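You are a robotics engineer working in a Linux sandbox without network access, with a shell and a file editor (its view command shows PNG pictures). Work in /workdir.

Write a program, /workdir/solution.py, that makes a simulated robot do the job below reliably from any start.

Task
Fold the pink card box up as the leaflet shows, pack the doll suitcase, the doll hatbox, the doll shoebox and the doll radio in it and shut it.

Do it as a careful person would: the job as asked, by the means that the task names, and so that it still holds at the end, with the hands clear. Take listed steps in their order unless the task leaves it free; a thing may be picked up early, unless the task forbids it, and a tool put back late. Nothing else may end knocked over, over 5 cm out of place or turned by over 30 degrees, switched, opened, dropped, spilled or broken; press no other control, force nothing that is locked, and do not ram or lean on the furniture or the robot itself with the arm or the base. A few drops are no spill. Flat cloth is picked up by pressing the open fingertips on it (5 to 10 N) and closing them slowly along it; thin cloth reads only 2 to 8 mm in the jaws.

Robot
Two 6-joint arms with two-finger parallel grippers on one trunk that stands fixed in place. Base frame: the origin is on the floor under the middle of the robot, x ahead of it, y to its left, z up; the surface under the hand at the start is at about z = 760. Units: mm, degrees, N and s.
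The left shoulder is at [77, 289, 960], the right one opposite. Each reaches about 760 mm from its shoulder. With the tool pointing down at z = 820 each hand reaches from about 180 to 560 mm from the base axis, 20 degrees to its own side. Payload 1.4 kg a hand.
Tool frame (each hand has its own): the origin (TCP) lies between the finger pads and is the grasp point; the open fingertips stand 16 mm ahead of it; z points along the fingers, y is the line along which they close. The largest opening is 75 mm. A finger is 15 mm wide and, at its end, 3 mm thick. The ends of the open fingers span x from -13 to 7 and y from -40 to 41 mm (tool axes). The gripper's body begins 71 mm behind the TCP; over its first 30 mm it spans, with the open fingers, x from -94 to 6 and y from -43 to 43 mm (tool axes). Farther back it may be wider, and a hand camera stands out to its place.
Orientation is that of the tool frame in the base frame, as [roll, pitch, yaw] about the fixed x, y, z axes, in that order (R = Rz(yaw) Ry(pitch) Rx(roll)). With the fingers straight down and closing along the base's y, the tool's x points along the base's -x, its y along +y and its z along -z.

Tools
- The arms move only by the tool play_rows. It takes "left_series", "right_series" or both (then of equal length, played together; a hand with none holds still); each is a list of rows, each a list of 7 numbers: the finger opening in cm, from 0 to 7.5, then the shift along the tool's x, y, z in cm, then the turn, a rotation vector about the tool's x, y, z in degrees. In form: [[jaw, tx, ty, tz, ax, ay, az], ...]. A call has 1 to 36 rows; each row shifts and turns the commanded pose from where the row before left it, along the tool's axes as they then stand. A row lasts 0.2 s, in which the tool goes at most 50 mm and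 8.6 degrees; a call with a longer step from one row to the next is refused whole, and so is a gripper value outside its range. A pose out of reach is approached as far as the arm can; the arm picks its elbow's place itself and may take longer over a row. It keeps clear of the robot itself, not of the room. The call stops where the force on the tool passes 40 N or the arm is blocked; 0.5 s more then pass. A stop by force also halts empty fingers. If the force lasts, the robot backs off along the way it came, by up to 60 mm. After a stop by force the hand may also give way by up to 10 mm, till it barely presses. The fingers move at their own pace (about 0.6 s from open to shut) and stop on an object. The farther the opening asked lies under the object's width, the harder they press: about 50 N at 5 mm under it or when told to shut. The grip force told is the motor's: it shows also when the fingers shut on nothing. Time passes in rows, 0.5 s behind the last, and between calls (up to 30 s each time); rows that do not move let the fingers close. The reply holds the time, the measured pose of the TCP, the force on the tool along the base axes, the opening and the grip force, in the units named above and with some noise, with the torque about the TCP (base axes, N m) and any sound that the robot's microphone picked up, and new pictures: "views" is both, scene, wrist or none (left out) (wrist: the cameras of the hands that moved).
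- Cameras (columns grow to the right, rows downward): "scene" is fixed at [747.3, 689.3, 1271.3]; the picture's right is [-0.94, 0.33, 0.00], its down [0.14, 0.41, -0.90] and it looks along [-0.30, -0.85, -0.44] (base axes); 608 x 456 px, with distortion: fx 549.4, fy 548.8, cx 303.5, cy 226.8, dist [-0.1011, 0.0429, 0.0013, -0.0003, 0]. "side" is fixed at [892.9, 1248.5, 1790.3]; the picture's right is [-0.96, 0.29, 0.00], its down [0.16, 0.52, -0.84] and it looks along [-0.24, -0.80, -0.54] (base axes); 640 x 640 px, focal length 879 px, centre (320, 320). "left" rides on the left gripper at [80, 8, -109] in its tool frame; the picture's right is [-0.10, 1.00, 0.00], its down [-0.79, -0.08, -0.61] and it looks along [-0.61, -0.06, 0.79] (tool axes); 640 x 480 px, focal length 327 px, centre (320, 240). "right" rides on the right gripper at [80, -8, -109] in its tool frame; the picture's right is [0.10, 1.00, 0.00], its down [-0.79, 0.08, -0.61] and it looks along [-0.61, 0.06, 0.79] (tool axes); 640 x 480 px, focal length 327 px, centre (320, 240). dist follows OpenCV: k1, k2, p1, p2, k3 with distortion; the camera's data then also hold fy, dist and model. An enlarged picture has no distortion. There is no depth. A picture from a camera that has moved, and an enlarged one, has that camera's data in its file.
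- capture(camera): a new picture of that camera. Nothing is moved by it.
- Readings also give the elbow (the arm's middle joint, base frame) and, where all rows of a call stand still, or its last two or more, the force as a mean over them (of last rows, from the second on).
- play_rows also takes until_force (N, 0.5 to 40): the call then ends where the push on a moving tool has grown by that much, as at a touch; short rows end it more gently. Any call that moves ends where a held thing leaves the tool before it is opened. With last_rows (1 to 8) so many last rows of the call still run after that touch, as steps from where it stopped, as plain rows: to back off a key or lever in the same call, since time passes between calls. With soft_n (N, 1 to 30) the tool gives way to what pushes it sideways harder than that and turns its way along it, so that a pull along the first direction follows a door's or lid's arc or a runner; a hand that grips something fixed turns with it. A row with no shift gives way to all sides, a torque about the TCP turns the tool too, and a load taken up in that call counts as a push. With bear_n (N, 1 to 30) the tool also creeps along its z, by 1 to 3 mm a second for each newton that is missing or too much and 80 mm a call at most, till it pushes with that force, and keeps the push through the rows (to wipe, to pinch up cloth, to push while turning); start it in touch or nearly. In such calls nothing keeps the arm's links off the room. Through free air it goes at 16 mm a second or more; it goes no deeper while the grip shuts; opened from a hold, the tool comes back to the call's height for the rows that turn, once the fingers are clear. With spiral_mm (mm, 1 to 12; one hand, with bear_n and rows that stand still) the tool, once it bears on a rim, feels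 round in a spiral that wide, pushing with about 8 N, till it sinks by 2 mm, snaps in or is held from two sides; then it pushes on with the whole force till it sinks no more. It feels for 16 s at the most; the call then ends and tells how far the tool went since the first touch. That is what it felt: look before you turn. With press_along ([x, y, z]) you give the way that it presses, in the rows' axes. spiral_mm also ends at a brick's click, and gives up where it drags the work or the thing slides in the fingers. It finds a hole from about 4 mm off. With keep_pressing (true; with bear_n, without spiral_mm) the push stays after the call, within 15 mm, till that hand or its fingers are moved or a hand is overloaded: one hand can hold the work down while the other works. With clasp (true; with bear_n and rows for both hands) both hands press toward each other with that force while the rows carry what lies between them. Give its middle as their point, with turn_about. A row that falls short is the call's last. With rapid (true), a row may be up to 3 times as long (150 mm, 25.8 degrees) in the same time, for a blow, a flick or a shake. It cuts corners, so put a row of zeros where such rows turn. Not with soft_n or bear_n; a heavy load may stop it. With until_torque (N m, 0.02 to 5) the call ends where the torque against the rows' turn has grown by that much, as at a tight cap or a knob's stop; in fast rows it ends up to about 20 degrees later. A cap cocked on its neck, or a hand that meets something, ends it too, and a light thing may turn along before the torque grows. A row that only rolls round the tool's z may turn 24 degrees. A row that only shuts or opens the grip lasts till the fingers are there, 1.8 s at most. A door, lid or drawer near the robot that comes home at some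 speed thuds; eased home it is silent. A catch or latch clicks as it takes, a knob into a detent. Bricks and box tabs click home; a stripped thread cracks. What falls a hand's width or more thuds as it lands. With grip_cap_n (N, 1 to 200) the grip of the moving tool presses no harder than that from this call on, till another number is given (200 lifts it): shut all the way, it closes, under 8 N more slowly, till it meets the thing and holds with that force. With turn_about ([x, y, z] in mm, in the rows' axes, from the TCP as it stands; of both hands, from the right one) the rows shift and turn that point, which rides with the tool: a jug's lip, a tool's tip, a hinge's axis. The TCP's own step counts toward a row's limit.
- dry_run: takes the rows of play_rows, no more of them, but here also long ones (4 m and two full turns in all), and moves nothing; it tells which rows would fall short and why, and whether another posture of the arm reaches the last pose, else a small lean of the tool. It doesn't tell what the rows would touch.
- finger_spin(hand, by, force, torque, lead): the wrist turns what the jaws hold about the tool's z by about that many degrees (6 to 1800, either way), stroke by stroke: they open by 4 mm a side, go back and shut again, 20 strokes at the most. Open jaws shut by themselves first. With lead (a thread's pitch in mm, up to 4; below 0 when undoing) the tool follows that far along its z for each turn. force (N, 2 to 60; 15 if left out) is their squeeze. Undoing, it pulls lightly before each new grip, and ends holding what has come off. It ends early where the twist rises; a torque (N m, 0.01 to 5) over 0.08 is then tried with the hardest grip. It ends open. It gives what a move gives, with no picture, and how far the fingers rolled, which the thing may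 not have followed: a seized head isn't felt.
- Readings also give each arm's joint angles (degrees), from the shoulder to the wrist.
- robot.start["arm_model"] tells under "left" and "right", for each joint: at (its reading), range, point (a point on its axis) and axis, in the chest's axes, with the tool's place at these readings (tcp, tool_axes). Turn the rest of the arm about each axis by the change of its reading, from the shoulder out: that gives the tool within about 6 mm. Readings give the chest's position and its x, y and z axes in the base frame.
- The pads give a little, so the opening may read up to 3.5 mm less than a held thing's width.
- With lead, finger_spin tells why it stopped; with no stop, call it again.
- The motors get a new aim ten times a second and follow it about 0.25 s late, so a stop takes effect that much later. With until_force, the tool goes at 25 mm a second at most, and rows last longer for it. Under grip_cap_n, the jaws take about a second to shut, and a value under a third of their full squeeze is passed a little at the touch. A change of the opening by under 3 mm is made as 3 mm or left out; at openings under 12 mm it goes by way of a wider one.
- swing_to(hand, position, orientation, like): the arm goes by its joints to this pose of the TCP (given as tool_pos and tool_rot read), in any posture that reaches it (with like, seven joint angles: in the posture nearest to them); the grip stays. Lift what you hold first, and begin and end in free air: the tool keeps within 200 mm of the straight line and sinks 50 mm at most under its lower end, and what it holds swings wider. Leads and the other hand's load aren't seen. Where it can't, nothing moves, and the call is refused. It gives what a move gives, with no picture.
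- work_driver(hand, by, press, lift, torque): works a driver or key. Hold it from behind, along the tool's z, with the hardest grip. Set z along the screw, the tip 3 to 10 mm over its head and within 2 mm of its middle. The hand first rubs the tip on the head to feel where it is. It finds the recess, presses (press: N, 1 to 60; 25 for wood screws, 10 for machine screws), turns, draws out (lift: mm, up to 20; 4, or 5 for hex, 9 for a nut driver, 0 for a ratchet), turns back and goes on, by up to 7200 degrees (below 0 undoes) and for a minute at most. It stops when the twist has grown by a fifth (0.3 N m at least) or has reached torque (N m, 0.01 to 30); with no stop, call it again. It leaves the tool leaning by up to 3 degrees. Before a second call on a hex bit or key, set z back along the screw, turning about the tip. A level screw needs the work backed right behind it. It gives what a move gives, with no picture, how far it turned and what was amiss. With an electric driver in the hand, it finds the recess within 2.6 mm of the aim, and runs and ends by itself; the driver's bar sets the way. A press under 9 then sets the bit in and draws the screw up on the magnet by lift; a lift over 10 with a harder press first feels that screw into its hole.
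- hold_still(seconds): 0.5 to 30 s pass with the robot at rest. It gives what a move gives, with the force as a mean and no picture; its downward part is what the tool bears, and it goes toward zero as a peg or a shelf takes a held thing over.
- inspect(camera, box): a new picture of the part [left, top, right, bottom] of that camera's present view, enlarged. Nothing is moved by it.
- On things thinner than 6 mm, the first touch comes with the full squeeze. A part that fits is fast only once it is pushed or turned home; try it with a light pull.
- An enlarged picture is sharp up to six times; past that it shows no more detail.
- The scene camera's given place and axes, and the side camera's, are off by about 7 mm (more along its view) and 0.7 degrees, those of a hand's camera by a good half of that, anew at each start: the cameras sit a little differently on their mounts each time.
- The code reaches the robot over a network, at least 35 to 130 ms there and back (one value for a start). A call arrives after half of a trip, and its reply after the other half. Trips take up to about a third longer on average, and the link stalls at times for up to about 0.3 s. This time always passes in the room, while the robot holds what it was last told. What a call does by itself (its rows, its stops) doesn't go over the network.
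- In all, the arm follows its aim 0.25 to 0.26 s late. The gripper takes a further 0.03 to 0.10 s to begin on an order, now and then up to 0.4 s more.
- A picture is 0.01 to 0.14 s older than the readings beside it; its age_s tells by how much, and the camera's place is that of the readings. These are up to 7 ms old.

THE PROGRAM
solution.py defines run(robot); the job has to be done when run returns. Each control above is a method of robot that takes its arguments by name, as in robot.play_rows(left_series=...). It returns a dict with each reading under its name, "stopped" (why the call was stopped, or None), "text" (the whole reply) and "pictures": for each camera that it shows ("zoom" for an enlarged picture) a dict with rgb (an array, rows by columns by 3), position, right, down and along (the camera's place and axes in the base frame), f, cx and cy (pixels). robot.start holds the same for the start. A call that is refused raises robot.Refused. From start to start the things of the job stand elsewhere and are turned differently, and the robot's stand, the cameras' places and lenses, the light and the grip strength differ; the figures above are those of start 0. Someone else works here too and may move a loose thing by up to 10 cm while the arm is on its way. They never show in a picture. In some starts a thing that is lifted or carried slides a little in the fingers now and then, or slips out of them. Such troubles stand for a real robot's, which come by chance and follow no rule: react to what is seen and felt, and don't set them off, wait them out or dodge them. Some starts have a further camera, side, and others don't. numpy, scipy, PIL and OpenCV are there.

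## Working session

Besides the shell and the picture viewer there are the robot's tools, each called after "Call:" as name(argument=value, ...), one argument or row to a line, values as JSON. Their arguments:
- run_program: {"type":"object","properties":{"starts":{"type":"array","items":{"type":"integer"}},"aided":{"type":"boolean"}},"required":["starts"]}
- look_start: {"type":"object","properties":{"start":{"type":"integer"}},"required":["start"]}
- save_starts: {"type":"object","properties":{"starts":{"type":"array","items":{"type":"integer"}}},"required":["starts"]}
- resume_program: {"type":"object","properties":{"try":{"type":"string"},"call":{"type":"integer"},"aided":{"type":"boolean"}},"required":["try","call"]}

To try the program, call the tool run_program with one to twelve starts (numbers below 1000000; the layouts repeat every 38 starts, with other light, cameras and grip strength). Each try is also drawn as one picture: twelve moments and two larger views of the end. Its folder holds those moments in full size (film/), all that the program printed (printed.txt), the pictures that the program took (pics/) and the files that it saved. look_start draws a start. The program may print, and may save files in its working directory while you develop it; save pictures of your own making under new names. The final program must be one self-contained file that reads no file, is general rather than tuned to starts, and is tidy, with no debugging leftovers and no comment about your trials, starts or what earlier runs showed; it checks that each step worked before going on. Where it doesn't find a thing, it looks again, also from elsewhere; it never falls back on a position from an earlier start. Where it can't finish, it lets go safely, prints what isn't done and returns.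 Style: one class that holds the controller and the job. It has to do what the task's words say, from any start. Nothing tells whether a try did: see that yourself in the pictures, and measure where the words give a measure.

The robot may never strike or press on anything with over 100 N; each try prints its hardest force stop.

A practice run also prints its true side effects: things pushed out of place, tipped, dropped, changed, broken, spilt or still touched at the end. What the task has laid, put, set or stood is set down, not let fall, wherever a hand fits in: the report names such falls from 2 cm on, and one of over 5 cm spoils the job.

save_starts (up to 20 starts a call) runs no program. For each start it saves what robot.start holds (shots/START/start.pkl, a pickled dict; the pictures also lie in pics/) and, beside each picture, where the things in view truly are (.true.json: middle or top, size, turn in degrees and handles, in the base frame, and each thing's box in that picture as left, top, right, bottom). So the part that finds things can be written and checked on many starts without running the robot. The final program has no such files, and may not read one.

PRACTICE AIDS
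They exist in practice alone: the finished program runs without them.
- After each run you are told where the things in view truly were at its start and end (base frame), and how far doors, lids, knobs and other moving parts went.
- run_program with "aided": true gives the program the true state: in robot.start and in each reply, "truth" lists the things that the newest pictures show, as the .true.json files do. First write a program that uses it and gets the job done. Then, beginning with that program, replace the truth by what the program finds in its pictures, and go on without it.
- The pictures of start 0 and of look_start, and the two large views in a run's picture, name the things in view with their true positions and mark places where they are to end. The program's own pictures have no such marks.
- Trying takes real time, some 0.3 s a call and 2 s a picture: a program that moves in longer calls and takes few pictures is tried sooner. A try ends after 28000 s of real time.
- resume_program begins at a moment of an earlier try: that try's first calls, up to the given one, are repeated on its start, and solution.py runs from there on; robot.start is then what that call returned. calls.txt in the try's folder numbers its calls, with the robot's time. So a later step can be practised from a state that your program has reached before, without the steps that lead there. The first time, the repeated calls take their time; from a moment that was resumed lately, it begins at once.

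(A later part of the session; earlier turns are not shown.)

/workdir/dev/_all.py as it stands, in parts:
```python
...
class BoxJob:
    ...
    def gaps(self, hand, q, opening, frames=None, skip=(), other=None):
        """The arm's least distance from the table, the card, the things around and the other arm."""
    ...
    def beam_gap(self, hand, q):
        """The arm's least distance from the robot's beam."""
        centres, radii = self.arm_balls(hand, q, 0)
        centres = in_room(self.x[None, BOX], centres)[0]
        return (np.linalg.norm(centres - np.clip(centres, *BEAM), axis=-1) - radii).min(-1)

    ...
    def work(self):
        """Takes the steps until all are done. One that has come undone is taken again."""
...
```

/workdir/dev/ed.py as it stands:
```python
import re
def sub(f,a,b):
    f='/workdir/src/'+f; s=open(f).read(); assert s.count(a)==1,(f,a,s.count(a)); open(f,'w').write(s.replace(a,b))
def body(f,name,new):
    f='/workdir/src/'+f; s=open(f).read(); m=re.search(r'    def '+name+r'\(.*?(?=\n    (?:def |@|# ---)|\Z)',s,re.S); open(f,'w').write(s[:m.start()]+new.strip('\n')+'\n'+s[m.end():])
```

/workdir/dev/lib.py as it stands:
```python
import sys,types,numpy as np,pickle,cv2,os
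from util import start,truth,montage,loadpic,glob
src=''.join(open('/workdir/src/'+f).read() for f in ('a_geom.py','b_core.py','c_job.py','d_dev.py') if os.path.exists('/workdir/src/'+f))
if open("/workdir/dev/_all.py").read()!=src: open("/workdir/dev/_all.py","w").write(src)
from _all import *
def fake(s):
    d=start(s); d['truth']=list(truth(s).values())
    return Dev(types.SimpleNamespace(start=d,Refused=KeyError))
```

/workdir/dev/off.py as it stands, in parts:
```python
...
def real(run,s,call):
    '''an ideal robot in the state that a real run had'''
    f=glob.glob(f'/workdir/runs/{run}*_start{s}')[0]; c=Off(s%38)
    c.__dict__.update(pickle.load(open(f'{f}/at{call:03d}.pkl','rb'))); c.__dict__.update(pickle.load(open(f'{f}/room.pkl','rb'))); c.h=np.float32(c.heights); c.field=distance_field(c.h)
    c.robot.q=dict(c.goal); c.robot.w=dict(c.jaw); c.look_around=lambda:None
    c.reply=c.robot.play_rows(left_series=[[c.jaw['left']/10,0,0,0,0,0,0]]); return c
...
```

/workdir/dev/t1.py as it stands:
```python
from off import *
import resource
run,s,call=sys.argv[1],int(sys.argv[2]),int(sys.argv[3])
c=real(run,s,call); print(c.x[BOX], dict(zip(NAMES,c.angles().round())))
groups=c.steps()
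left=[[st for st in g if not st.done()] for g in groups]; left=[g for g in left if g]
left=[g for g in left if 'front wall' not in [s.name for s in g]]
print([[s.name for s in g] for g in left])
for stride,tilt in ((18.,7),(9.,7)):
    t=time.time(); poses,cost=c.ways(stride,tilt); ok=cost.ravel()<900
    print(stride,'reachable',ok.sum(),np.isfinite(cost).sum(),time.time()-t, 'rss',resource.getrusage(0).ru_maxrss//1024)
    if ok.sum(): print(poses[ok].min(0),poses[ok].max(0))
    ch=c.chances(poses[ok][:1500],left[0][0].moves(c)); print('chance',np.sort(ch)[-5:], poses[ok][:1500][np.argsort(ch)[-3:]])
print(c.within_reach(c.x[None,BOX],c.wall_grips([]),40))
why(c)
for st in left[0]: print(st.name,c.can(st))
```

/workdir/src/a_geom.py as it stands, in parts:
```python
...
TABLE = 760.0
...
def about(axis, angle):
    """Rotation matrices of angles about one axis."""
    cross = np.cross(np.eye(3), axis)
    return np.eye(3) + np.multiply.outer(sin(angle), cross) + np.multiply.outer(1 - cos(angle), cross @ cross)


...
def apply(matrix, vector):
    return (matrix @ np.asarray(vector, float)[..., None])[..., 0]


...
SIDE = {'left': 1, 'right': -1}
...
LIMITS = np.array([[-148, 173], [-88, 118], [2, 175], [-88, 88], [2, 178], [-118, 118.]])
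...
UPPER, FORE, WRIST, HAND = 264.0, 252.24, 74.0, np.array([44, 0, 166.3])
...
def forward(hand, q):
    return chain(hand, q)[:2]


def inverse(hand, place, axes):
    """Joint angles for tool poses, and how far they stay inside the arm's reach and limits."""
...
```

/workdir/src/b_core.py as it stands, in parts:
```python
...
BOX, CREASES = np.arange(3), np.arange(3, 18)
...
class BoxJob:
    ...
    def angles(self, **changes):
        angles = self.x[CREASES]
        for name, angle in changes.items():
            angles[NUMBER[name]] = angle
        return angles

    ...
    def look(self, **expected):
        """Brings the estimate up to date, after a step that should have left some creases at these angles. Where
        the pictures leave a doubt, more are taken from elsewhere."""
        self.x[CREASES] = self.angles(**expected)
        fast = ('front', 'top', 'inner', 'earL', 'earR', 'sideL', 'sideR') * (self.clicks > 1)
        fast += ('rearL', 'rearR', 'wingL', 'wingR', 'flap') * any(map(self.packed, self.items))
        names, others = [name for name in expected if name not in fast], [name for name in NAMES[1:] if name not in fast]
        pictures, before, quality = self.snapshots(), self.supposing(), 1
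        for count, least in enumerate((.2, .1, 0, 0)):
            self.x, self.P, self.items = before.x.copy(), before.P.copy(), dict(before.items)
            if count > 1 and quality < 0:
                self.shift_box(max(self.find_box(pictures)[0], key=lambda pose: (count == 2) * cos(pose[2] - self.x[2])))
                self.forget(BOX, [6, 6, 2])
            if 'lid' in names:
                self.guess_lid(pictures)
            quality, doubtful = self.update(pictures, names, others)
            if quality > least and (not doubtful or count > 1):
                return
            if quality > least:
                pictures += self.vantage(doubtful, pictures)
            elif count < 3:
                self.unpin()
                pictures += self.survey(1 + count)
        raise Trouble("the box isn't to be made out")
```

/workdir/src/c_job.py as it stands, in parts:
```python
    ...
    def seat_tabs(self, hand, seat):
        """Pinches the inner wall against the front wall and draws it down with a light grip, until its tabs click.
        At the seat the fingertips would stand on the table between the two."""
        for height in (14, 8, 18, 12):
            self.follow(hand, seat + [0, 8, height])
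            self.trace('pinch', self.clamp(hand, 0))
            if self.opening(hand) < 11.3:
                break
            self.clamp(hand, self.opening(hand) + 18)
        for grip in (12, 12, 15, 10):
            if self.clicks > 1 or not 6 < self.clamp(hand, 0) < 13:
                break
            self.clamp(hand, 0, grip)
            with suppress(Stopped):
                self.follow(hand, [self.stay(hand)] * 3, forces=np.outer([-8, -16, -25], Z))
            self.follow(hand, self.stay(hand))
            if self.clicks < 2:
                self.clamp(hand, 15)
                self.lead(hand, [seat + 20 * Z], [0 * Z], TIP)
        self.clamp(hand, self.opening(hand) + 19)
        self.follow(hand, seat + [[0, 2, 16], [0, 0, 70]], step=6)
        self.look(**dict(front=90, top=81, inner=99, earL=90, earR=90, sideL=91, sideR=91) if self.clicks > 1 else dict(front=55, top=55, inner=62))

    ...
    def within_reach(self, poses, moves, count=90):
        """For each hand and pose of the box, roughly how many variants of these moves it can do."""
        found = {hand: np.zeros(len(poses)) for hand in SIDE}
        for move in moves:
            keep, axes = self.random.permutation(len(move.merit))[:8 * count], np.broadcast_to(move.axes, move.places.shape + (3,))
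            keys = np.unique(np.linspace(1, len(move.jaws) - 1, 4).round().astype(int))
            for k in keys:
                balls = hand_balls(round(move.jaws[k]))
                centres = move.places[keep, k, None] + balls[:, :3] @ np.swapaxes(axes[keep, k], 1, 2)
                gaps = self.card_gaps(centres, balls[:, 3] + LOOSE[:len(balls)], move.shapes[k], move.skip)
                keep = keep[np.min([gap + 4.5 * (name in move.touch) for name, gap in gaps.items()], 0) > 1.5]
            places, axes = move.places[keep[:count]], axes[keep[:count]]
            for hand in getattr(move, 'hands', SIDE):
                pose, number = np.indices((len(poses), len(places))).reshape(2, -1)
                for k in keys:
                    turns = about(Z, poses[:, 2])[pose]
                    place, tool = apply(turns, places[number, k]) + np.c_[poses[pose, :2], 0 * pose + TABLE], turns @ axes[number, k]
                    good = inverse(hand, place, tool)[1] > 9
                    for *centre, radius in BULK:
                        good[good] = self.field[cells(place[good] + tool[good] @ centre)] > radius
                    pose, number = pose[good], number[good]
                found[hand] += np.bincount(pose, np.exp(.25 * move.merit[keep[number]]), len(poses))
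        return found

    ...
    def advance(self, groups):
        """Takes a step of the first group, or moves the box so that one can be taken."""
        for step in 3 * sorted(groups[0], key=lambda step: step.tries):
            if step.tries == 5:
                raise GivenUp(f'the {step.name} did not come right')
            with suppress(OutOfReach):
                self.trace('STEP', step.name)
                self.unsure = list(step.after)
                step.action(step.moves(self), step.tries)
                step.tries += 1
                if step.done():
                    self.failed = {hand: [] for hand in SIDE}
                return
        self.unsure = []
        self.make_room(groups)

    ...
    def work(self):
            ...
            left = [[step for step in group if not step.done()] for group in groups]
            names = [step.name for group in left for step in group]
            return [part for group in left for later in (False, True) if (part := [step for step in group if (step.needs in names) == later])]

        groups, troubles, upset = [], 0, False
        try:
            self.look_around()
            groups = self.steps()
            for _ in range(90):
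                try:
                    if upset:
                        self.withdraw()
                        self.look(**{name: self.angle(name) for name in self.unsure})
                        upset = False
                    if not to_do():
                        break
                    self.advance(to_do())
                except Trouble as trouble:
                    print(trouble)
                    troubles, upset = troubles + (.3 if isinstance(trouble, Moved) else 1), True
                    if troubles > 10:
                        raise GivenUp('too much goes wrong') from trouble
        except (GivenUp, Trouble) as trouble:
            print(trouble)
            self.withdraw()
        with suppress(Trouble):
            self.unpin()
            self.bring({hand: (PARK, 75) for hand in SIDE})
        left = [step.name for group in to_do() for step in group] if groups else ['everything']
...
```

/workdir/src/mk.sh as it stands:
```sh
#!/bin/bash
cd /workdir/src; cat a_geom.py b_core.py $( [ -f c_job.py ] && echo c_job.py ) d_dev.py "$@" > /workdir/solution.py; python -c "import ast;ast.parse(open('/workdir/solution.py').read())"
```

```bash
cd /workdir/dev; grep -n "would\|out of reach" ../runs/081_start*/log.txt ../runs/080_start*/log.txt | cut -c1-330 | sed 's/..\/runs\///'; sed -n 165,172p ../runs/081_start58/log.txt | cut -c1-200; cat > t2.py <<'E'
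from off import *
c=real('081',58,522); print(c.goal, c.aim['left'][0], forward('left',c.goal['left'])[0]); print(c.gaps('left',c.goal['left'],28)); print(c.beam_gap('left',c.goal['left']), LIMITS)
print(inverse('left',*forward('left',c.goal['left'])))
E
python t2.py; sed -n 70,182p ../src/a_geom.py
```

```text
081_start53/log.txt:83:TROUBLE the left arm would fall short: row 10, 11 (row 10: the arm would meet the other arm; short by 4.0 mm and 0.0 degrees; no clear posture reaches the last pose from here; it does with the tool turned by [-10.0, -10.0, 5.0] degrees about the base axes)
081_start58/log.txt:195:TROUBLE the left arm would fall short: row 12 (row 12: the arm can't take that pose from this posture; short by 6.0 mm and 0.0 degrees; no clear posture reaches the last pose from here; it does with the tool turned by [-14.0, -1.0, -5.0] degrees about the base axes)
081_start58/log.txt:212:TROUBLE the left arm would fall short: row 1 (row 1: the arm can't take that pose from this posture; short by 7.0 mm and 1.0 degrees; another posture of the arm reaches the last pose)
081_start58/log.txt:227:TROUBLE the left arm would fall short: row 1 (row 1: the arm can't take that pose from this posture; short by 7.0 mm and 1.0 degrees; another posture of the arm reaches the last pose)
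081_start58/log.txt:242:   !! 540 ["left hand out of reach, approached as far as the arm can: row 2 (row 2: the arm can't take that pose from this posture; short by 9"]
081_start58/log.txt:306:TROUBLE the left arm would fall short: row 3, 4, 6 (row 3: the arm would meet the other arm; short by 34.0 mm and 6.0 degrees; no clear posture reaches the last pose from here; it does with the tool turned by [-3.0, -12.0, 8.0] degrees about the base axes)
081_start62/log.txt:319:TROUBLE the right arm would fall short: row 24 (row 24: the arm would meet the other arm; short by 5.0 mm and 0.0 degrees; no clear posture reaches the last pose from here; it does with the tool turned by [-3.0, 15.0, 0.0] degrees about the base axes)
080_start42/log.txt:570:TROUBLE the right arm would fall short: row 4 (row 4: the arm would meet the other arm; short by 6.0 mm and 3.0 degrees; no clear posture reaches the last pose from here; it does with the tool turned by [-3.0, 15.0, -1.0] degrees about the base axes)
080_start66/log.txt:262:TROUBLE the left arm would fall short: row 3, 4, 5, 6 (row 3: the arm would meet the other arm; short by 13.0 mm and 2.0 degrees; another posture of the arm reaches the last pose)
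   look 25 n4 q52  off [0.1 1.4 0.9] 
469 r lead tip [-1.3 37.9 10.9] err [ 4.5 -2.3 -1.1] F [ 0.6 -0.2  0.5] w 0.0  t=737/1369
      miss [-4.5  2.3  1.1]
471 r lead tip [-6.1 40.5 12.7] err [ 3.3 -1.5 -0.2] F [ 2.5 -1.4  0.9] w 0.0  t=738/1370
      miss [ 0.3 -0.3 -0.7]
473 r pin tip [-3.3 43.  -1.2] err [ 5.9  1.2 -3.4] F [-0.6  0.2 21.3] w 0.0  t=741/1372
475 l roll_front tip [   2.1 -185.9    5.9] err [3.1 4.6 0.9] F [0.  0.6 0.3] w 0.0  t=743/1374
477 l roll_front tip [ -1.8 -72.8  88. ] err [-0.7  7.   5.7] F [ 1.3 -3.1  0.9] w 0.0 front=86 top=7 inner=6 t=749/1384
{'left': array([ 53.7,  76. ,  15.1,  81.6, 107.3,  57.8]), 'right': array([ -6. ,  23.5, 112.1,  39.3,  63.5,  43. ])} [ 387.  -115.1  830.9] [ 385.  -118.9  834.3]
{'table': np.float64(53.32261556674655), 'base': np.float32(50.322617), 'front': np.float32(9.710383), 'top': np.float32(7.796276), 'inner': np.float32(1.7021621), 'back': np.float32(98.67525), 'lid': np.float32(126.29387), 'flap': np.float32(203.83727), 'sideR': np.float32(62.12099), 'earR': np.float32(20.482008), 'rearR': np.float32(75.74025), 'wingR': np.float32(131.70622), 'sideL': np.float32(57.392357), 'earL': np.float32(21.754465), 'rearL': np.float32(75.89581), 'wingL': np.float32(131.70622), 'room': np.float64(21.002716064453125), 'radio': np.float64(35.0), 'shoebox': np.float64(35.0), 'hatbox': np.float64(35.0), 'suitcase': np.float64(35.0), 'arm': np.float32(19.184322)}
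69.89979931172427 [[-148.  173.]
 [ -88.  118.]
 [   2.  175.]
 [ -88.   88.]
 [   2.  178.]
 [-118.  118.]]
(array([ 53.7,  76. ,  15.1,  81.6, 107.3,  57.8]), np.float64(0.03527733040266412))


# ---------------------------------------------------------------- the arms

SIDE = {'left': 1, 'right': -1}
OTHER = {'left': 'right', 'right': 'left'}
LIMITS = np.array([[-148, 173], [-88, 118], [2, 175], [-88, 88], [2, 178], [-118, 118.]])
FLANGE = np.array([[0, 0, 1], [0, 1, 0], [-1, 0, 0.]])
DOWN = np.diag([-1., 1, -1])
UPPER, FORE, WRIST, HAND = 264.0, 252.24, 74.0, np.array([44, 0, 166.3])
FORE_BEND, TIP = 13.76, np.array([.75, 0, 15.5])
STIFFNESS = np.array([80, 80, 80, 10, 10, 10.])  # N m for a radian
GIVE = 195  # how far the tool may be sent beyond what it touches before the arm counts as blocked
MOUNT = {hand: (np.array([[-.0976 * s, .9952, 0], [-.787, -.0772 * s, -.6122], [-.6093, -.0597 * s, .7907]]).T,
                np.array([80, 7.8 * s, -109.4])) for hand, s in SIDE.items()}


def arm_foot(hand):
    return np.array([60, 300. * SIDE[hand], 960])


def chain(hand, q):
    """The tool's place and axes, and a point on and the direction of each joint's axis."""
    q, s = np.asarray(q, float), SIDE[hand]
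    plane = about(Z, -s * q[..., 0])
    out, across = plane[..., 0], plane[..., 1]
    slope = q[..., 1] + q[..., 2] - 90
    pitch = slope + q[..., 3]
    points = [arm_foot(hand) + 0 * out]
    for length, dip in ((20, 0 * slope), (UPPER, q[..., 1] - 90), (FORE, slope - FORE_BEND), (WRIST, pitch)):
        points.append(points[-1] + length * (cos(dip)[..., None] * out - sin(dip)[..., None] * Z))
    wrist = plane @ about(Y, pitch)
    axes = wrist @ about(Z, s * (q[..., 4] - 90)) @ about(X, -s * q[..., 5]) @ FLANGE
    directions = [-s * plane[..., 2], across, across, across, s * wrist[..., 2], -s * axes[..., 2]]
    return points[-1] + axes @ HAND, axes, np.stack(points + points[-1:], -2), np.stack(directions, -2)


def forward(hand, q):
    return chain(hand, q)[:2]


def inverse(hand, place, axes):
    """Joint angles for tool poses, and how far they stay inside the arm's reach and limits."""
    s = SIDE[hand]
    wrist = place - axes @ HAND - arm_foot(hand)
    far = np.hypot(wrist[..., 0], wrist[..., 1])
    east, north = wrist[..., :1] / far[..., None], wrist[..., 1:2] / far[..., None]
    out, across, up = east * axes[..., 0, :] + north * axes[..., 1, :], east * axes[..., 1, :] - north * axes[..., 0, :], axes[..., 2, :]
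    level = np.hypot(out[..., 2], up[..., 2]) + 1e-9
    ahead, down = out[..., 2] / level, -up[..., 2] / level
    r, z = far - 20 - WRIST * ahead, wrist[..., 2] + WRIST * down
    span = np.hypot(r, z)
    elbow = 180 + FORE_BEND - acos((UPPER ** 2 + FORE ** 2 - span ** 2) / (2 * UPPER * FORE))
    shoulder = 90 - atan2(z, r) - acos((UPPER ** 2 + span ** 2 - FORE ** 2) / (2 * UPPER * span))
    roll = atan2(across[..., 0] / level, -down * out[..., 0] - ahead * up[..., 0])
    q = np.stack([-s * atan2(wrist[..., 1], wrist[..., 0]), shoulder, elbow, atan2(down, ahead) - shoulder - elbow + 90,
                  90 + s * atan2(across[..., 2], level), -s * roll], -1)
    return q, np.minimum(joint_room(q), UPPER + FORE - span)


def jacobian(hand, q, point):
    """Metres that a point of the tool goes for a radian of each joint."""
    _, _, points, directions = chain(hand, q)
    return np.cross(directions, point - points) / 1000


def shift_by(hand, q, change):
    """How far a change of the joints takes the tool."""
    return np.linalg.norm(forward(hand, q + change)[0] - forward(hand, q)[0], axis=-1)


def joint_room(q):
    return np.minimum(q - LIMITS[:, 0], LIMITS[:, 1] - q).min(-1)


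def finger_points(side, opening):
    """Corners of slices through one finger, in the tool frame."""
    slices = ((15.5, -5, 2.2), (8, -13, 3.6), (0, -22, 5), (-13, -39, 7), (-26, -58, 12), (-45, -95, 20), (-65, -95, 23))
    return np.array([[[x, side * (opening / 2 + y), z] for x, y in ((6.5, 0), (6.5, thick), (back, thick), (back, 0))]
                     for z, back, thick in slices])


def finger_tip(side, opening):
    return TIP + np.multiply.outer(side * opening / 2, Y)


@lru_cache(64)
def hand_balls(opening):
    """Balls [x, y, z, radius] that outline the hand, in the tool frame."""
    balls = []
    for side in (1, -1):
        slices = finger_points(side, opening)
        for upper, lower in zip(slices[:-1], slices[1:]):
            for u in (0, .5):
                a, b, c, d = upper + u * (lower - upper)
                count = int((a[0] - d[0]) / 9) + 2
                balls += [[*p, 0] for p in np.r_[np.linspace(a, d, count), np.linspace(b, c, count)]]
    balls += [[x, y, -80, 15] for x in np.linspace(-82, -8, 5) for y in np.linspace(-30, 30, 4)]
    balls += [[-44, 0, z, 33] for z in (-110, -135, -166)]
    balls += [[x, 0, -124, 14] for x in (0, 20, 40, 60)] + [[90, 0, -117, 27]]
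    return np.array(balls)


def link_balls(points, directions, side):
    """Balls that outline the wrist with its motor, the forearm and the upper arm."""
    shares = [(3, 0, 42), (3, .5, 38), (3, 1, 38)] + [(k, u, 44) for k in (1, 2) for u in (.4, .6, .8)] + \
             [(2, 0, 52), (2, .2, 50)]
    centres = [points[..., k, :] * (1 - u) + points[..., k + 1, :] * u for k, u, _ in shares]
    centres += [points[..., 4, :] + side * out * directions[..., 4, :] for out in (45, 82)]
    return np.stack(centres, -2), np.array([radius for _, _, radius in shares] + [38, 38.])


def foremost(axes, direction):
```

```bash
cd /workdir/dev; sed -n 396,410p ../src/a_geom.py; cat > p1.py <<'E'
from ed import *
sub('a_geom.py','''    span = np.hypot(r, z)
    elbow''','''    span = np.minimum(np.hypot(r, z), UPPER + FORE - 2)
    elbow''')
sub('a_geom.py','UPPER + FORE - span)','UPPER + FORE - np.hypot(r, z))')
sub('c_job.py','''            for hand in getattr(move, 'hands', SIDE):
                pose, number = np.indices((len(poses), len(places))).reshape(2, -1)
                for k in keys:
                    turns = about(Z, poses[:, 2])[pose]
                    place, tool = apply(turns, places[number, k]) + np.c_[poses[pose, :2], 0 * pose + TABLE], turns @ axes[number, k]
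''','''            for hand, part in product(getattr(move, 'hands', SIDE), np.array_split(np.arange(len(poses)), len(poses) // 500 + 1)):
                pose, number = part.repeat(len(places)), np.tile(np.arange(len(places)), len(part))
                for k in keys:
                    place, tool = apply(turns[pose], places[number, k]) + np.c_[poses[pose, :2], 0 * pose + TABLE], turns[pose] @ axes[number, k]
''')
sub('c_job.py',"found = {hand: np.zeros(len(poses)) for hand in SIDE}\n","found, turns = {hand: np.zeros(len(poses)) for hand in SIDE}, about(Z, poses[:, 2])\n")
sub('c_job.py',"""        self.look(**dict(front=90, top=81, inner=99, earL=90, earR=90, sideL=91, sideR=91) if self.clicks > 1 else dict(front=55, top=55, inner=62))""",
"""        self.look(front=55, top=55, inner=62)""")
sub('b_core.py',"""        self.x[CREASES] = self.angles(**expected)
        fast = ('front', 'top', 'inner', 'earL', 'earR', 'sideL', 'sideR') * (self.clicks > 1)
        fast += ('rearL', 'rearR', 'wingL', 'wingR', 'flap') * any(map(self.packed, self.items))
""","""        seated = SEATED if self.clicks > 1 else {}
        self.x[CREASES] = self.angles(**{**expected, **seated})
        fast = (*seated, *('rearL', 'rearR', 'wingL', 'wingR', 'flap') * any(map(self.packed, self.items)))
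""")
sub('c_job.py',"if step.tries == 5:","if step.tries == 7:")
sub('c_job.py',"range(90)","range(120)")
sub('c_job.py',"troubles > 10","troubles > 16")
E
python p1.py; sed -n 184,250p ../src/a_geom.py | cut -c1-200; sed -n 340,396p ../src/a_geom.py | cut -c1-200
```

```text
def in_room(poses, points):
    """Where points of the box frame lie in the base frame, for each of many poses of the box."""
    places = np.tensordot(about(Z, poses[:, 2]), points, ([2], [-1]))
    return np.moveaxis(places, 1, -1) + np.c_[poses[:, :2], 0 * poses[:, 0] + TABLE].reshape(-1, *[1] * (points.ndim - 1), 3)


def at_poses(measure, poses, points):
    """A measure of some points of the box frame, for each of very many poses of the box."""
    return np.concatenate([measure(in_room(part, points)) for part in np.array_split(poses, len(poses) // 1000 + 1)])


# ---------------------------------------------------------------- pictures

    x, z = [6.5, 6.5, -5, -13, -22, -39], [-20, 15.5, 15.5, 8, 0, -13]
    share = np.linspace(0, 5, 61)
    outline = np.c_[np.interp(share, range(6), x), 0 * share, np.interp(share, range(6), z)]
    return outline[(direction @ axes @ outline.T).argmax(-1)]


# The largest parts of a hand, for rough checks: [x, y, z, radius].
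BULK = np.array([[-44, 0, -90, 55], [90, 0, -117, 37], [-44, 0, -170, 50], [-40, 0, -35, 20]])
# How far each ball of an arm may be off when the fingertips are where they should be.
LOOSE = np.r_[np.clip(.06 * (15.5 - hand_balls(0)[:, 2]), 0, 8), [8] * 13]


# ---------------------------------------------------------------- the box

def box_panels():
    """name: parent, a point on the crease, its direction, the outline (anticlockwise), its cut edges."""
    def mirror(outline):
        return [(-x, y) for x, y in outline][::-1]

    def both(half):
        return half + mirror(half)

    panels = {
        'base': (None, (0, 0), (1, 0), both([(96.5, -71.5), (96.5, 71.5)]), []),
        'front': ('base', (0, -71.5), (-1, 0), both([(98, -119.5), (98, -71.5)]), [0, 2]),
        'top': ('front', (0, -119.5), (-1, 0), both([(93.5, -126.4), (93.5, -119.5)]), []),
        'inner': ('top', (0, -126.4), (-1, 0), both([(90.4, -172.9), (93.5, -126.4)]), [0, 2]),
        'back': ('base', (0, 71.5), (1, 0), both([(96.3, 71.5), (96.3, 119.5)]), [0, 2]),
        'lid': ('back', (0, 119.5), (1, 0), both([(92, 119.5), (92, 253.2)]), []),
        'flap': ('lid', (0, 253.2), (1, 0), both([(87, 253.2), (75.3, 293.5)]), [0, 1, 2])}
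    for tag, s in (('R', 1), ('L', -1)):
        for name, parent, point, axis, outline, cuts in (
                ('side', 'base', (96.5, 0), (0, -1), [(96.5, -68.3), (144.6, -68.3), (144.6, 68.3), (96.5, 68.3)], [1]),
                ('ear', 'side' + tag, (0, -68.3), (-1, 0),
                 [(99.6, -68.3), (99.6, -128.3), (132.8, -128.3), (142.9, -108), (142.9, -68.3)], [0, 1, 2, 3]),
                ('rear', 'side' + tag, (0, 68.3), (1, 0),
                 [(99.6, 68.3), (142.9, 68.3), (142.9, 104), (132.8, 124), (99.6, 124)], [1, 2, 3, 4]),
                ('wing', 'lid', (92, 0), (0, -1),
                 [(92, 125), (99, 126), (107, 131), (115.5, 141), (124, 153), (132, 170), (132, 231.4), (92, 247)],
                 [1, 2, 3, 4, 5, 6])):
            if s < 0:
                outline, cuts = mirror(outline), [(len(outline) - 2 - i) % len(outline) for i in cuts]
            panels[name + tag] = (parent, (s * point[0], point[1]), (axis[0], s * axis[1]), outline, cuts)
    return {name: (parent, np.array([*point, 1.5]), np.array([*axis, 0.]), np.array(outline, float), cuts)
            for name, (parent, point, axis, outline, cuts) in panels.items()}


PANELS = box_panels()
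NAMES = list(PANELS)
NUMBER = {name: k for k, name in enumerate(NAMES)}
SWINGS = np.array([(-45, 175) if 'ear' in name else (0, 96 if name in ('front', 'back', 'lid') else 120) for name in NAMES])
TORQUE = 190.0  # N mm that it takes to fold a long crease
AJAR = 63  # the lid's angle while its flap is bent in
MIDDLE, RIM = ((-60, -55), (60, 55)), ((-40, -67), (40, -66.5))
# A panel's width, the stretch of its edge where it is pushed, and where the box is then held down.
STROKES = {'sideL': (48.1, (-40, 40), MIDDLE), 'sideR': (48.1, (-40, 40), MIDDLE), 'flap': (40.3, (-40, 40), ((-45, 135), (45, 190))),
           'wingL': (40, (182, 220), ((-25, 150), (70, 225))), 'wingR': (40, (182, 220), ((-70, 150), (25, 225)))}
# Where a wall that stands is gripped: between two points of the flat blank, and the way in from its edge.
GRIPS = {'sideL': ([(-130, -35, 1.5), (-130, 48, 1.5)], X), 'sideR': ([(130, -35, 1.5), (130, 48, 1.5)], -X),
         'wingL': ([(-117, 168, 1.5), (-117, 205, 1.5)], X), 'wingR': ([(117, 168, 1.5), (117, 205, 1.5)], -X),
         'front': ([(-70, -113, 4), (70, -113, 4)], Y)}
# Where a panel is held down, and by which walls the rest of the blank is then tipped up.
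TIPPING = {'front': (((-22, -92), (22, -83)), ('sideL', 'sideR')),
           'sideL': (((-116, -30), (-107, 30)), ('sideR',)), 'sideR': (((107, -30), (116, 30)), ('sideL',)),
           'wingL': (((-109, 182), (-102, 212)), ('sideR', 'wingR')), 'wingR': (((102, 182), (109, 212)), ('sideL', 'wingL')),
           'flap': (((-25, 263), (25, 270)), ('sideL', 'sideR', 'wingL', 'wingR'))}

        close = (x > left) & (x < right) & (y > near) & (y < far) & (share > 0) & (share < upto) & (own != k)
        met[close] |= outside(name, np.c_[x[close], y[close]]) < 0
    return met


# ---------------------------------------------------------------- the things to pack

# name: size and hue
ITEMS = {'suitcase': ((60, 42, 18), 180), 'hatbox': ((44, 44, 18), 275), 'shoebox': ((50, 30, 18), 48), 'radio': ((52, 30, 17), 0)}
STOWAGE = np.array([[-84, -54], [84, 62]])  # the part of the box's bottom that its wings and flap leave free


def item_outline(name):
    """Points around an item's foot and top, from the middle of its foot."""
    angles = np.arange(0, 360, 15)
    ring = np.c_[cos(angles), sin(angles)]
    ring = ring if name == 'hatbox' else ring / abs(ring).max(1, keepdims=True)
    return np.array([[*point, z] for point in ring / 2 for z in (0, 1)]) * ITEMS[name][0]


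def item_points(name, pose):
    """An item's outline in the base frame. Its pose is x, y, yaw and the height of its foot over the table."""
    return in_room(pose[None], item_outline(name))[0] + pose[3] * Z


# ---------------------------------------------------------------- the room

CELL, CORNER, CELLS = 5, np.array([0, -800, TABLE]), np.array([220, 290, 80])
GROUND = np.stack(np.meshgrid(*map(np.arange, CELLS[:2]), 0, indexing='ij'), -1)[:, :, 0] * CELL + CORNER
LEVELS = (0, 12, 25, 45, 70, 100, 140, 190, 250, 330)
BEAM = np.array([[-120, -435, 792], [178, 435, 862]])
POSTS = ((0, 0, 45, 2000), (60, 300, 58, 950), (60, -300, 58, 950))  # x, y, radius and top of the mast and the arms' feet
AFAR = np.min([np.linalg.norm(GROUND - arm_foot(hand), axis=-1) for hand in SIDE], 0)  # from the nearer arm's foot


def cells(points):
    """Indices of the room's grid for points of the base frame."""
    return tuple(np.clip((points[..., i] - CORNER[i]) / CELL + .5, 0, CELLS[i] - 1).astype(np.intp) for i in range(points.shape[-1]))


def inside(mask):
    """How far each cell of the ground lies inside a mask."""
    return CELL * cv2.distanceTransform(np.uint8(mask), cv2.DIST_L2, 5).clip(0, 200)


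def distance_field(heights):
    """Each cell's distance from the robot's beam and posts and from things of these heights on the table."""
    z = CELL * np.arange(CELLS[2], dtype=np.float32)
    beside = np.linalg.norm(GROUND[..., :2] - np.clip(GROUND[..., :2], *BEAM[:, :2]), axis=-1).astype(np.float32)
    squares = beside[..., None] ** 2 + np.float32(z - np.clip(z, *BEAM[:, 2] - TABLE)) ** 2
    for x, y, radius, top in POSTS:
        beside = np.float32(np.linalg.norm(GROUND[..., :2] - [x, y], axis=-1, keepdims=True) - radius)
        squares = np.minimum(squares, beside.clip(0) ** 2 + (z + TABLE - top).clip(0) ** 2)
    for lower, upper in zip(LEVELS[:-1], LEVELS[1:]):
        squares = np.minimum(squares, inside(heights <= lower)[..., None] ** 2 + np.maximum(z - upper, 0) ** 2)
    return np.sqrt(squares)
```

```bash
cd /workdir/dev; cat > p1.py <<'E'
from ed import *
sub('a_geom.py','''AJAR = 63 ''','''SEATED = dict(front=90, top=81, inner=99, earL=90, earR=90, sideL=91, sideR=91)  # the creases that the tabs lock
AJAR = 63 ''')
E
python p1.py; python t1.py 081 54 886 2>&1 | sed 's/np.float64//g' | cut -c1-350 | tail -40
```

```text
[ 628.3 -237.1 1146.9] {'base': (0.0), 'front': (90.0), 'top': (80.0), 'inner': (100.0), 'back': (-0.0), 'lid': (0.0), 'flap': (48.0), 'sideR': (91.0), 'earR': (90.0), 'rearR': (86.0), 'wingR': (96.0), 'sideL': (91.0), 'earL': (90.0), 'rearL': (87.0), 'wingL': (85.0)}
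[['wingL'], ['back wall'], ['suitcase', 'hatbox', 'shoebox', 'radio'], ['lid']]
18.0 reachable 8867 9093 1.6458518505096436 rss 174
[ 241.7 -588.2 1146.9] [ 743.1    8.5 1496.9]
chance [0.8 0.8 0.9 0.9 0.9] [[ 401.1 -155.6 1446.9]
 [ 401.1 -137.6 1446.9]
 [ 383.1 -137.6 1446.9]]
9.0 reachable 41829 43728 7.285744905471802 rss 187
[ 284.5 -444.3 1146.9] [ 731.6    2.4 1501.9]
chance [0.9 0.9 0.9 0.9 0.9] [[ 382.9 -165.2 1436.9]
 [ 392.  -156.3 1441.9]
 [ 382.9 -156.2 1436.9]]
{'left': array([0.]), 'right': array([8.7])}
  opt left 0 reach 0 / 1500 best []
     room per key [-22. -21. -23. -23. -23. -23. -23. -23. -23. -23. -17. -13.  -9.  -5.]
  opt right 24 reach 706 / 1500 best [5.4]
  opt left 142 reach 326 / 2500 best [2.7]
wingL True
```

```bash
cd /workdir/dev; cat > t3.py <<'E'
from off import *
import resource
run,s,call=sys.argv[1],int(sys.argv[2]),int(sys.argv[3])
c=real(run,s,call); c.look(); c.work(); print('rss',resource.getrusage(0).ru_maxrss//1024)
E
(python t3.py 081 54 886 > /tmp/a.txt 2>&1 &  python t3.py 081 58 522 > /tmp/b.txt 2>&1; wait); cut -c1-160 /tmp/a.txt /tmp/b.txt; grep -n "STEP suitcase" ../runs/081_start57/log.txt | head -2; awk '/STEP suitcase/{f=1} f' ../runs/081_start57/log.txt | grep -E "item|TROUBLE|chose|!!|ADVANCE" | cut -c1-190 | head -60
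```

```text
  wingL ok right t=32 real 1
  slide from [ 628.3 -237.1 1146.9] to [ 448.3 -186.6 1276.9] tilt 7 in 13 real 11
  back wall ok right t=91 real 12
  carried hatbox right t=141 real 13
  carried shoebox left t=176 real 14
  carried radio right t=216 real 15
  slide from [ 448.3 -186.6 1276.9] to [ 480.5  -39.6 1626.9] tilt 7 in 8 real 23
  carried suitcase left t=277 real 24
  lid ok right t=345 real 26
  lid ok right t=355 real 26
the box is folded, packed and shut
rss 213
  slide from [ 393.9 -182.2  544.3] to [ 501.5 -328.5  734.3] tilt 7 in 17 real 19
  wingL ajar ok right t=71 real 20
  wingL ok right t=115 real 23
  flap ajar ok right t=167 real 25
  flap ok left t=198 real 26
  slide from [ 501.5 -328.5  734.3] to [ 614.2 -180.3  814.3] tilt 7 in 8 real 31
  wingR ajar ok right t=254 real 33
  wingR ok left t=287 real 35
  TROUBLE ['back wall'] the box has no place where the arms reach it
  TROUBLE ['back wall'] the box has no place where the arms reach it
  TROUBLE ['back wall'] the box has no place where the arms reach it
too many troubles
not done: back wall, suitcase, hatbox, shoebox, radio, lid
rss 210
418:      STEP suitcase
435:      STEP suitcase
   chose left q [ 54.8  57.   62.9  41.7  81.7 -30.6] lean 16 at [ 49.3 -18.1  24.5] hold None 0s
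   item suitcase True [561.  77. -45.   4.] off [-3.  5.] -1 z 773.0 tilt 0
   item suitcase True [561.  77. -45.   4.] off [-3.  5.] -1 z 773.0 tilt 0
   !! 965 ['stopped in row 9 (left hand): the held thing left the tool; the commanded pose is now the measured one']
   item suitcase True [557. 155. -32.   4.] off [1. 5.] 9 z 777.0 tilt 14
TROUBLE the left arm was stopped: stopped in row 9 (left hand): the held thing left the tool; the commanded pose is now the measured one
ADVANCE call 991 ['suitcase', 'hatbox', 'shoebox', 'radio']
   chose left q [ 54.9  62.3  52.5  50.   84.1 -22.8] lean 12 at [ 47.9 -18.   23.6] hold None 0s
   item suitcase True [559. 152. -39.   4.] off [3. 2.] 2 z 777.0 tilt 14
   item suitcase True [560. 152. -39.   4.] off [4. 2.] 2 z 777.0 tilt 14
   item suitcase True [ 366.5 -105.6 1359.     3.5] off [-3.5  5.4] 0 z 772.0 tilt 0
ADVANCE call 1030 ['hatbox', 'shoebox', 'radio']
   chose left q [46.4 56.1 72.9  6.9 83.7 -5.1] lean 41 at [-50.4  18.5  23.1] hold None 0s
   item hatbox True [626.  10.   0.   4.] off [-3.  1.] 50 z 773.0 tilt 0
   item hatbox True [626.  10.   0.   4.] off [-3.  1.] 50 z 773.0 tilt 0
   item hatbox True [ 470.7 -133.1 1438.7    3.5] off [-5.3  3.9] 50 z 772.0 tilt 0
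ADVANCE call 1075 ['shoebox', 'radio']
   chose left q [ 53.1  56.6  67.   24.5  71.6 -25.9] lean 33 at [43.4 31.4 24.6] hold None 0s
   item shoebox True [632. 138. -57.   4.] off [0. 7.] 0 z 773.0 tilt 0
   item shoebox True [630. 137. -57.   4.] off [-2.  6.] 0 z 773.0 tilt 0
   item shoebox True [ 377.9 -164.4 1265.1    3.5] off [-6.1  2.6] 0 z 772.0 tilt 0
ADVANCE call 1122 ['radio']
   chose left q [ 56.9  61.1  58.9  44.  129.2  66.8] lean 41 at [ -9.5 -26.6  25.4] hold None 0s
   item radio True [694.  55. -46.   4.] off [ 1. -4.] -1 z 772.0 tilt 0
   item radio True [724.  41. -49.   4.] off [ 31. -18.] -4 z 772.0 tilt 0
TROUBLE the radio has moved
ADVANCE call 1136 ['radio']
   chose left q [ 26.2  75.2  45.4   8.3  94.3 -88.4] lean 48 at [-324.6 -118.4   31.7] hold None 1s
   item radio True [704.  47. -52.   4.] off [ 11. -12.] -7 z 772.0 tilt 0
TROUBLE the radio has moved
ADVANCE call 1151 ['radio']
   chose left q [ 21.7  70.8  47.4  17.8 104.1  91.2] lean 43 at [-305.2 -125.4   33.7] hold None 0s
   item radio True [693.  61. -45.   4.] off [0. 2.] 0 z 772.0 tilt 0
TROUBLE the radio has moved
ADVANCE call 1168 ['radio']
   chose left q [18.9 68.3 51.5  8.7 88.8 30.9] lean 48 at [-299.5 -140.1   35.6] hold None 0s
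   item radio True [695.  64. -46.   4.] off [2. 5.] -1 z 772.0 tilt 0
   item radio True [677.8  76.7 -10.    4. ] off [21.8 -1.3] 18 z 791.0 tilt 86
ADVANCE call 1186 ['radio']
   chose left q [ 57.2  61.8  57.7  44.4 128.5  71.5] lean 41 at [ -6.4 -18.5  23.4] hold None 0s
   item radio True [671.8  74.7 -11.    4. ] off [18.8 -2.3] -49 z 790.0 tilt 90
   item radio True [676.8  73.7 -11.    4. ] off [23.8 -3.3] -49 z 790.0 tilt 90
   item radio True [ 430.1  -95.1 1105.6    3.5] off [25.1 13.9] -72 z 789.0 tilt 90
ADVANCE call 1225 ['lid']
   chose right q [-21.4  33.   96.2  37.2  57.5 -15.7] lean 34 at [ -1.2 249.9  87. ] hold (array([-17.1, -77. ,  63.3]), 47) 2s
ADVANCE call 1318 ['lid']
   chose right q [ 37.   38.3  87.6  52.4  88.  -73.5] lean 1 at [  0.9 -36.1  67.6] hold None 0s
ADVANCE call 1340 ['lid']
   chose right q [24.4 37.5 89.  52.  90.9 78.5] lean 2 at [ -2.9 -24.6  67.6] hold None 0s
ADVANCE call 1362 ['lid']
   chose left q [ 54.2  52.4  62.8  49.2  88.  -76.6] lean 12 at [  6.2 -29.   67.6] hold None 0s
ADVANCE call 1384 ['lid']
   chose right q [35.1 45.4 75.9 55.6 98.7 -1.3] lean 9 at [ -4.6 -35.1  67.4] hold None 0s
ADVANCE call 1406 ['lid']
```

```bash
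cd /workdir/dev; cat sp.py | head -30; ls ../runs/081_start57/spot11* ../runs/081_start57/spot12*; awk '/ADVANCE call 1122/{f=1} /ADVANCE call 1225/{f=0} f' ../runs/081_start57/log.txt | cut -c1-170 | grep -v "miss\|STEP" | sed -n 1,70p
```

```text
"""sp.py RUN:START:CALL ... : draw spot fits"""
from lk import *
def spotload(a):
    r,s,n=a.split(':'); d=load(f'{folder(r,s)}/spot{int(n):03d}.pkl'); c=job(d); c.items[d['name']]=d['pose'].copy(); c.trace=lambda *a:None; return d,c
def pic(d,c,size=480):
    p=d['pics'][0]; v=c.view(p); name=d['name']; ok=BoxJob.fit_item(c,name,[v],d['pose']); t=d['t']
    tp=np.r_[t['centre'][:2],t['yaw'],d['pose'][3]]
    im=p['rgb'].copy(); m=tint(v.image,ITEMS[name][1],v.card); m=m>.55*grown(m,-2).max(); z=2
    im=cv2.resize(im,None,fx=z,fy=z,interpolation=cv2.INTER_CUBIC)
    cv2.drawContours(im,cv2.findContours(cv2.resize(np.uint8(m),None,fx=z,fy=z),cv2.RETR_LIST,cv2.CHAIN_APPROX_NONE)[0],-1,(255,255,255),1)
    cv2.drawContours(im,cv2.findContours(cv2.resize(np.uint8(~v.free),None,fx=z,fy=z),cv2.RETR_LIST,cv2.CHAIN_APPROX_NONE)[0],-1,(0,0,255),1)
    for pose,col in ((c.items[name],(0,255,0)),(tp,(255,0,255))):
        u=(project(p,(item_points(name,pose)-v.eye)@v.axes)+.5)*z
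        cv2.polylines(im,[np.int32(u[1::2])],True,col,1,cv2.LINE_AA)
    cx,cy=np.clip(u.mean(0).astype(int),size//2,np.array(im.shape[1::-1])-size//2)
    print(name,ok,(c.items[name]-tp)[:3].round(),'prior',(d['pose']-tp)[:3].round())
    return im[cy-size//2:cy+size//2,cx-size//2:cx+size//2]
if __name__=='__main__':
    montage([pic(*spotload(a)) for a in sys.argv[1:]],3,'/workdir/m1.png')
../runs/081_start57/spot1122.pkl
../runs/081_start57/spot1129.pkl
../runs/081_start57/spot1132.pkl
../runs/081_start57/spot1143.pkl
../runs/081_start57/spot1160.pkl
../runs/081_start57/spot1175.pkl
../runs/081_start57/spot1186.pkl
../runs/081_start57/spot1192.pkl
../runs/081_start57/spot1195.pkl
../runs/081_start57/spot1225.pkl
ADVANCE call 1122 ['radio']
   chose left q [ 56.9  61.1  58.9  44.  129.2  66.8] lean 41 at [ -9.5 -26.6  25.4] hold None 0s
   item radio True [694.  55. -46.   4.] off [ 1. -4.] -1 z 772.0 tilt 0
1131 l carry tip [-296.5 -142.2   86.5] err [-5.2 -0.1 10.6] F [ 4.6 -4.2  0.3] w 61.6  t=1772/2837
   item radio True [724.  41. -49.   4.] off [ 31. -18.] -4 z 772.0 tilt 0
TROUBLE the radio has moved
   look 64 n4 q48  off [-0.2 -0.2 -0.2] 
ADVANCE call 1136 ['radio']
   chose left q [ 26.2  75.2  45.4   8.3  94.3 -88.4] lean 48 at [-324.6 -118.4   31.7] hold None 1s
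   look 65 n4 q49  off [-0.2 -0.2 -0.1] 
   item radio True [704.  47. -52.   4.] off [ 11. -12.] -7 z 772.0 tilt 0
TROUBLE the radio has moved
1145 l withdraw tip [-338.6 -115.7   59.1] err [-2.1 -1.5  1.5] F [ 0. -1. -1.] w 0.0  t=1785/2861
1147 l withdraw tip [-324.2 -126.   134.3] err [-2.  -1.1 -1.2] F [-0.4 -0.4 -0.3] w 0.0  t=1788/2863
   look 66 n4 q47  off [-0.1 -0.2 -0.2] 
ADVANCE call 1151 ['radio']
   chose left q [ 21.7  70.8  47.4  17.8 104.1  91.2] lean 43 at [-305.2 -125.4   33.7] hold None 0s
   look 67 n4 q49  off [-0.1 -0.2 -0.2] 
   item radio True [693.  61. -45.   4.] off [0. 2.] 0 z 772.0 tilt 0
TROUBLE the radio has moved
1162 l withdraw tip [-318.5 -129.    57.9] err [-1.8 -3.   3.1] F [-1.   1.6 -1.2] w 0.0  t=1808/2888
1164 l withdraw tip [-302.7 -133.7  133.5] err [-1.  -2.  -2.7] F [ 2.4 -0.9 -0.6] w 0.0  t=1811/2891
   look 68 n4 q48  off [-0.1 -0.4 -0.2] 
ADVANCE call 1168 ['radio']
   chose left q [18.9 68.3 51.5  8.7 88.8 30.9] lean 48 at [-299.5 -140.1   35.6] hold None 0s
   look 69 n4 q49  off [-0.  -0.2 -0.2] 
   item radio True [695.  64. -46.   4.] off [2. 5.] -1 z 772.0 tilt 0
1177 l lead tip [-307.5 -138.6   34.5] err [-0.4 -2.5  4.5] F [-2.   0.4  1.1] w 0.0  t=1824/2912
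1179 l lead tip [-310.3 -135.1   33. ] err [-3.6 -1.   6.6] F [ 1.5 -0.3  0. ] w 0.0  t=1825/2913
1181 l lead tip [-305.  -136.7   23.5] err [-0.9 -1.8 -0.4] F [-3.1  1.3  0.4] w 0.0  t=1826/2914
1183 l rake tip [-238.8 -166.7    3.8] err [ 11.4  -9.5 -16.7] F [-3.7  1.6  2.4] w 0.0  t=1831/2919
1185 l rake tip [-251.5 -160.8   49.9] err [-0.6 -1.4 -0.6] F [ 0.1 -1.3 -1. ] w 0.0  t=1834/2922
   item radio True [677.8  76.7 -10.    4. ] off [21.8 -1.3] 18 z 791.0 tilt 86
ADVANCE call 1186 ['radio']
   chose left q [ 57.2  61.8  57.7  44.4 128.5  71.5] lean 41 at [ -6.4 -18.5  23.4] hold None 0s
      RESYNC left [-0.1 -0.5 -0.7  0.3  0.3 -0. ] [0.5, -0.1, -0.9]
      RESYNC None [-0.2 -0.5 -0.7  0.3 -0.1 -0. ] [-0.4, 0.3, -0.2]
   item radio True [671.8  74.7 -11.    4. ] off [18.8 -2.3] -49 z 790.0 tilt 90
1194 l carry tip [-262.7 -158.8   63.3] err [  4.4  -1.9 -10.7] F [-3.5  3.1 -0.5] w 60.5  t=1841/2931
   item radio True [676.8  73.7 -11.    4. ] off [23.8 -3.3] -49 z 790.0 tilt 90
1197 l carry tip [-273.9 -154.1   81.8] err [-2.1  1.   7.8] F [ 3.1 -2.4  0.6] w 60.5  t=1842/2933
1199 l lead tip [-286.3 -150.3   34.7] err [-0.6  0.1  1.5] F [ 3.1 -2.4  0.3] w 60.5  t=1846/2936
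1201 l lead tip [-293.8 -145.7   13.5] err [-1.   2.   3.1] F [ 5.2 -2.8  1.1] w 60.5  t=1849/2938
1204 l carry tip [-267.8 -156.4   65.9] err [ 4.1 -1.2 -8.1] F [-4.5  1.5 -0.8] w 27.8  t=1855/2944
      RESYNC left [-0.1  0.1  1.6 -0.8 -0.2  0.5] [-0.5, -0.8, 0.7]
      RESYNC None [ 0.  -0.   0.7 -0.7 -0.2  0.1] [-0.1, 0.2, 0.4]
   look 70 n4 q46  off [-0.  -0.2 -0.1] 
1213 l set_down tip [-15.4 -20.6  77.4] err [ 0.7 -0.7 -2.6] F [ 0.2 -0.4 -1. ] w 27.8  t=1865/2960
1215 l lead tip [-15.  -21.   76.5] err [ 0.9 -1.1 -2.7] F [-0.1 -0.3  0.2] w 27.8  t=1866/2961
1217 l lead tip [-17.5 -19.   82.1] err [-0.9  0.   0.8] F [ 0.6 -3.5  0.2] w 27.8  t=1867/2962
1219 l lead tip [-14.4 -19.8  76.1] err [ 0.9 -0.1 -2.8] F [-1.   1.1  0.2] w 27.8  t=1868/2963
1221 l set_down tip [-15.7 -19.5  12.6] err [1.  0.4 0.6] F [0.4 0.4 0.6] w 27.8  t=1871/2966
1224 l set_down tip [-16.4 -20.7  74.9] err [ 0.3 -0.9 -5.1] F [ 0.6  0.1 -0.8] w 41.9  t=1875/2969
   item radio True [ 430.1  -95.1 1105.6    3.5] off [25.1 13.9] -72 z 789.0 tilt 90
```

```bash
cd /workdir/dev; python sp.py 081:57:1129 081:57:1132 081:57:1143 081:57:1175 081:57:1186 081:57:1225
```

```text
radio True [ 1. -4. -1.] prior [-10.   6.   4.]
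radio True [ 31. -18.  -4.] prior [ 1. -4. -1.]
radio True [ 11. -12.  -7.] prior [ 31. -18.  -4.]
radio True [ 2.  5. -1.] prior [0. 2. 0.]
radio True [22. -1. 18.] prior [ 10.  -7. -18.]
radio True [  25.   14. 1188.] prior [  19.   10. 1179.]
```

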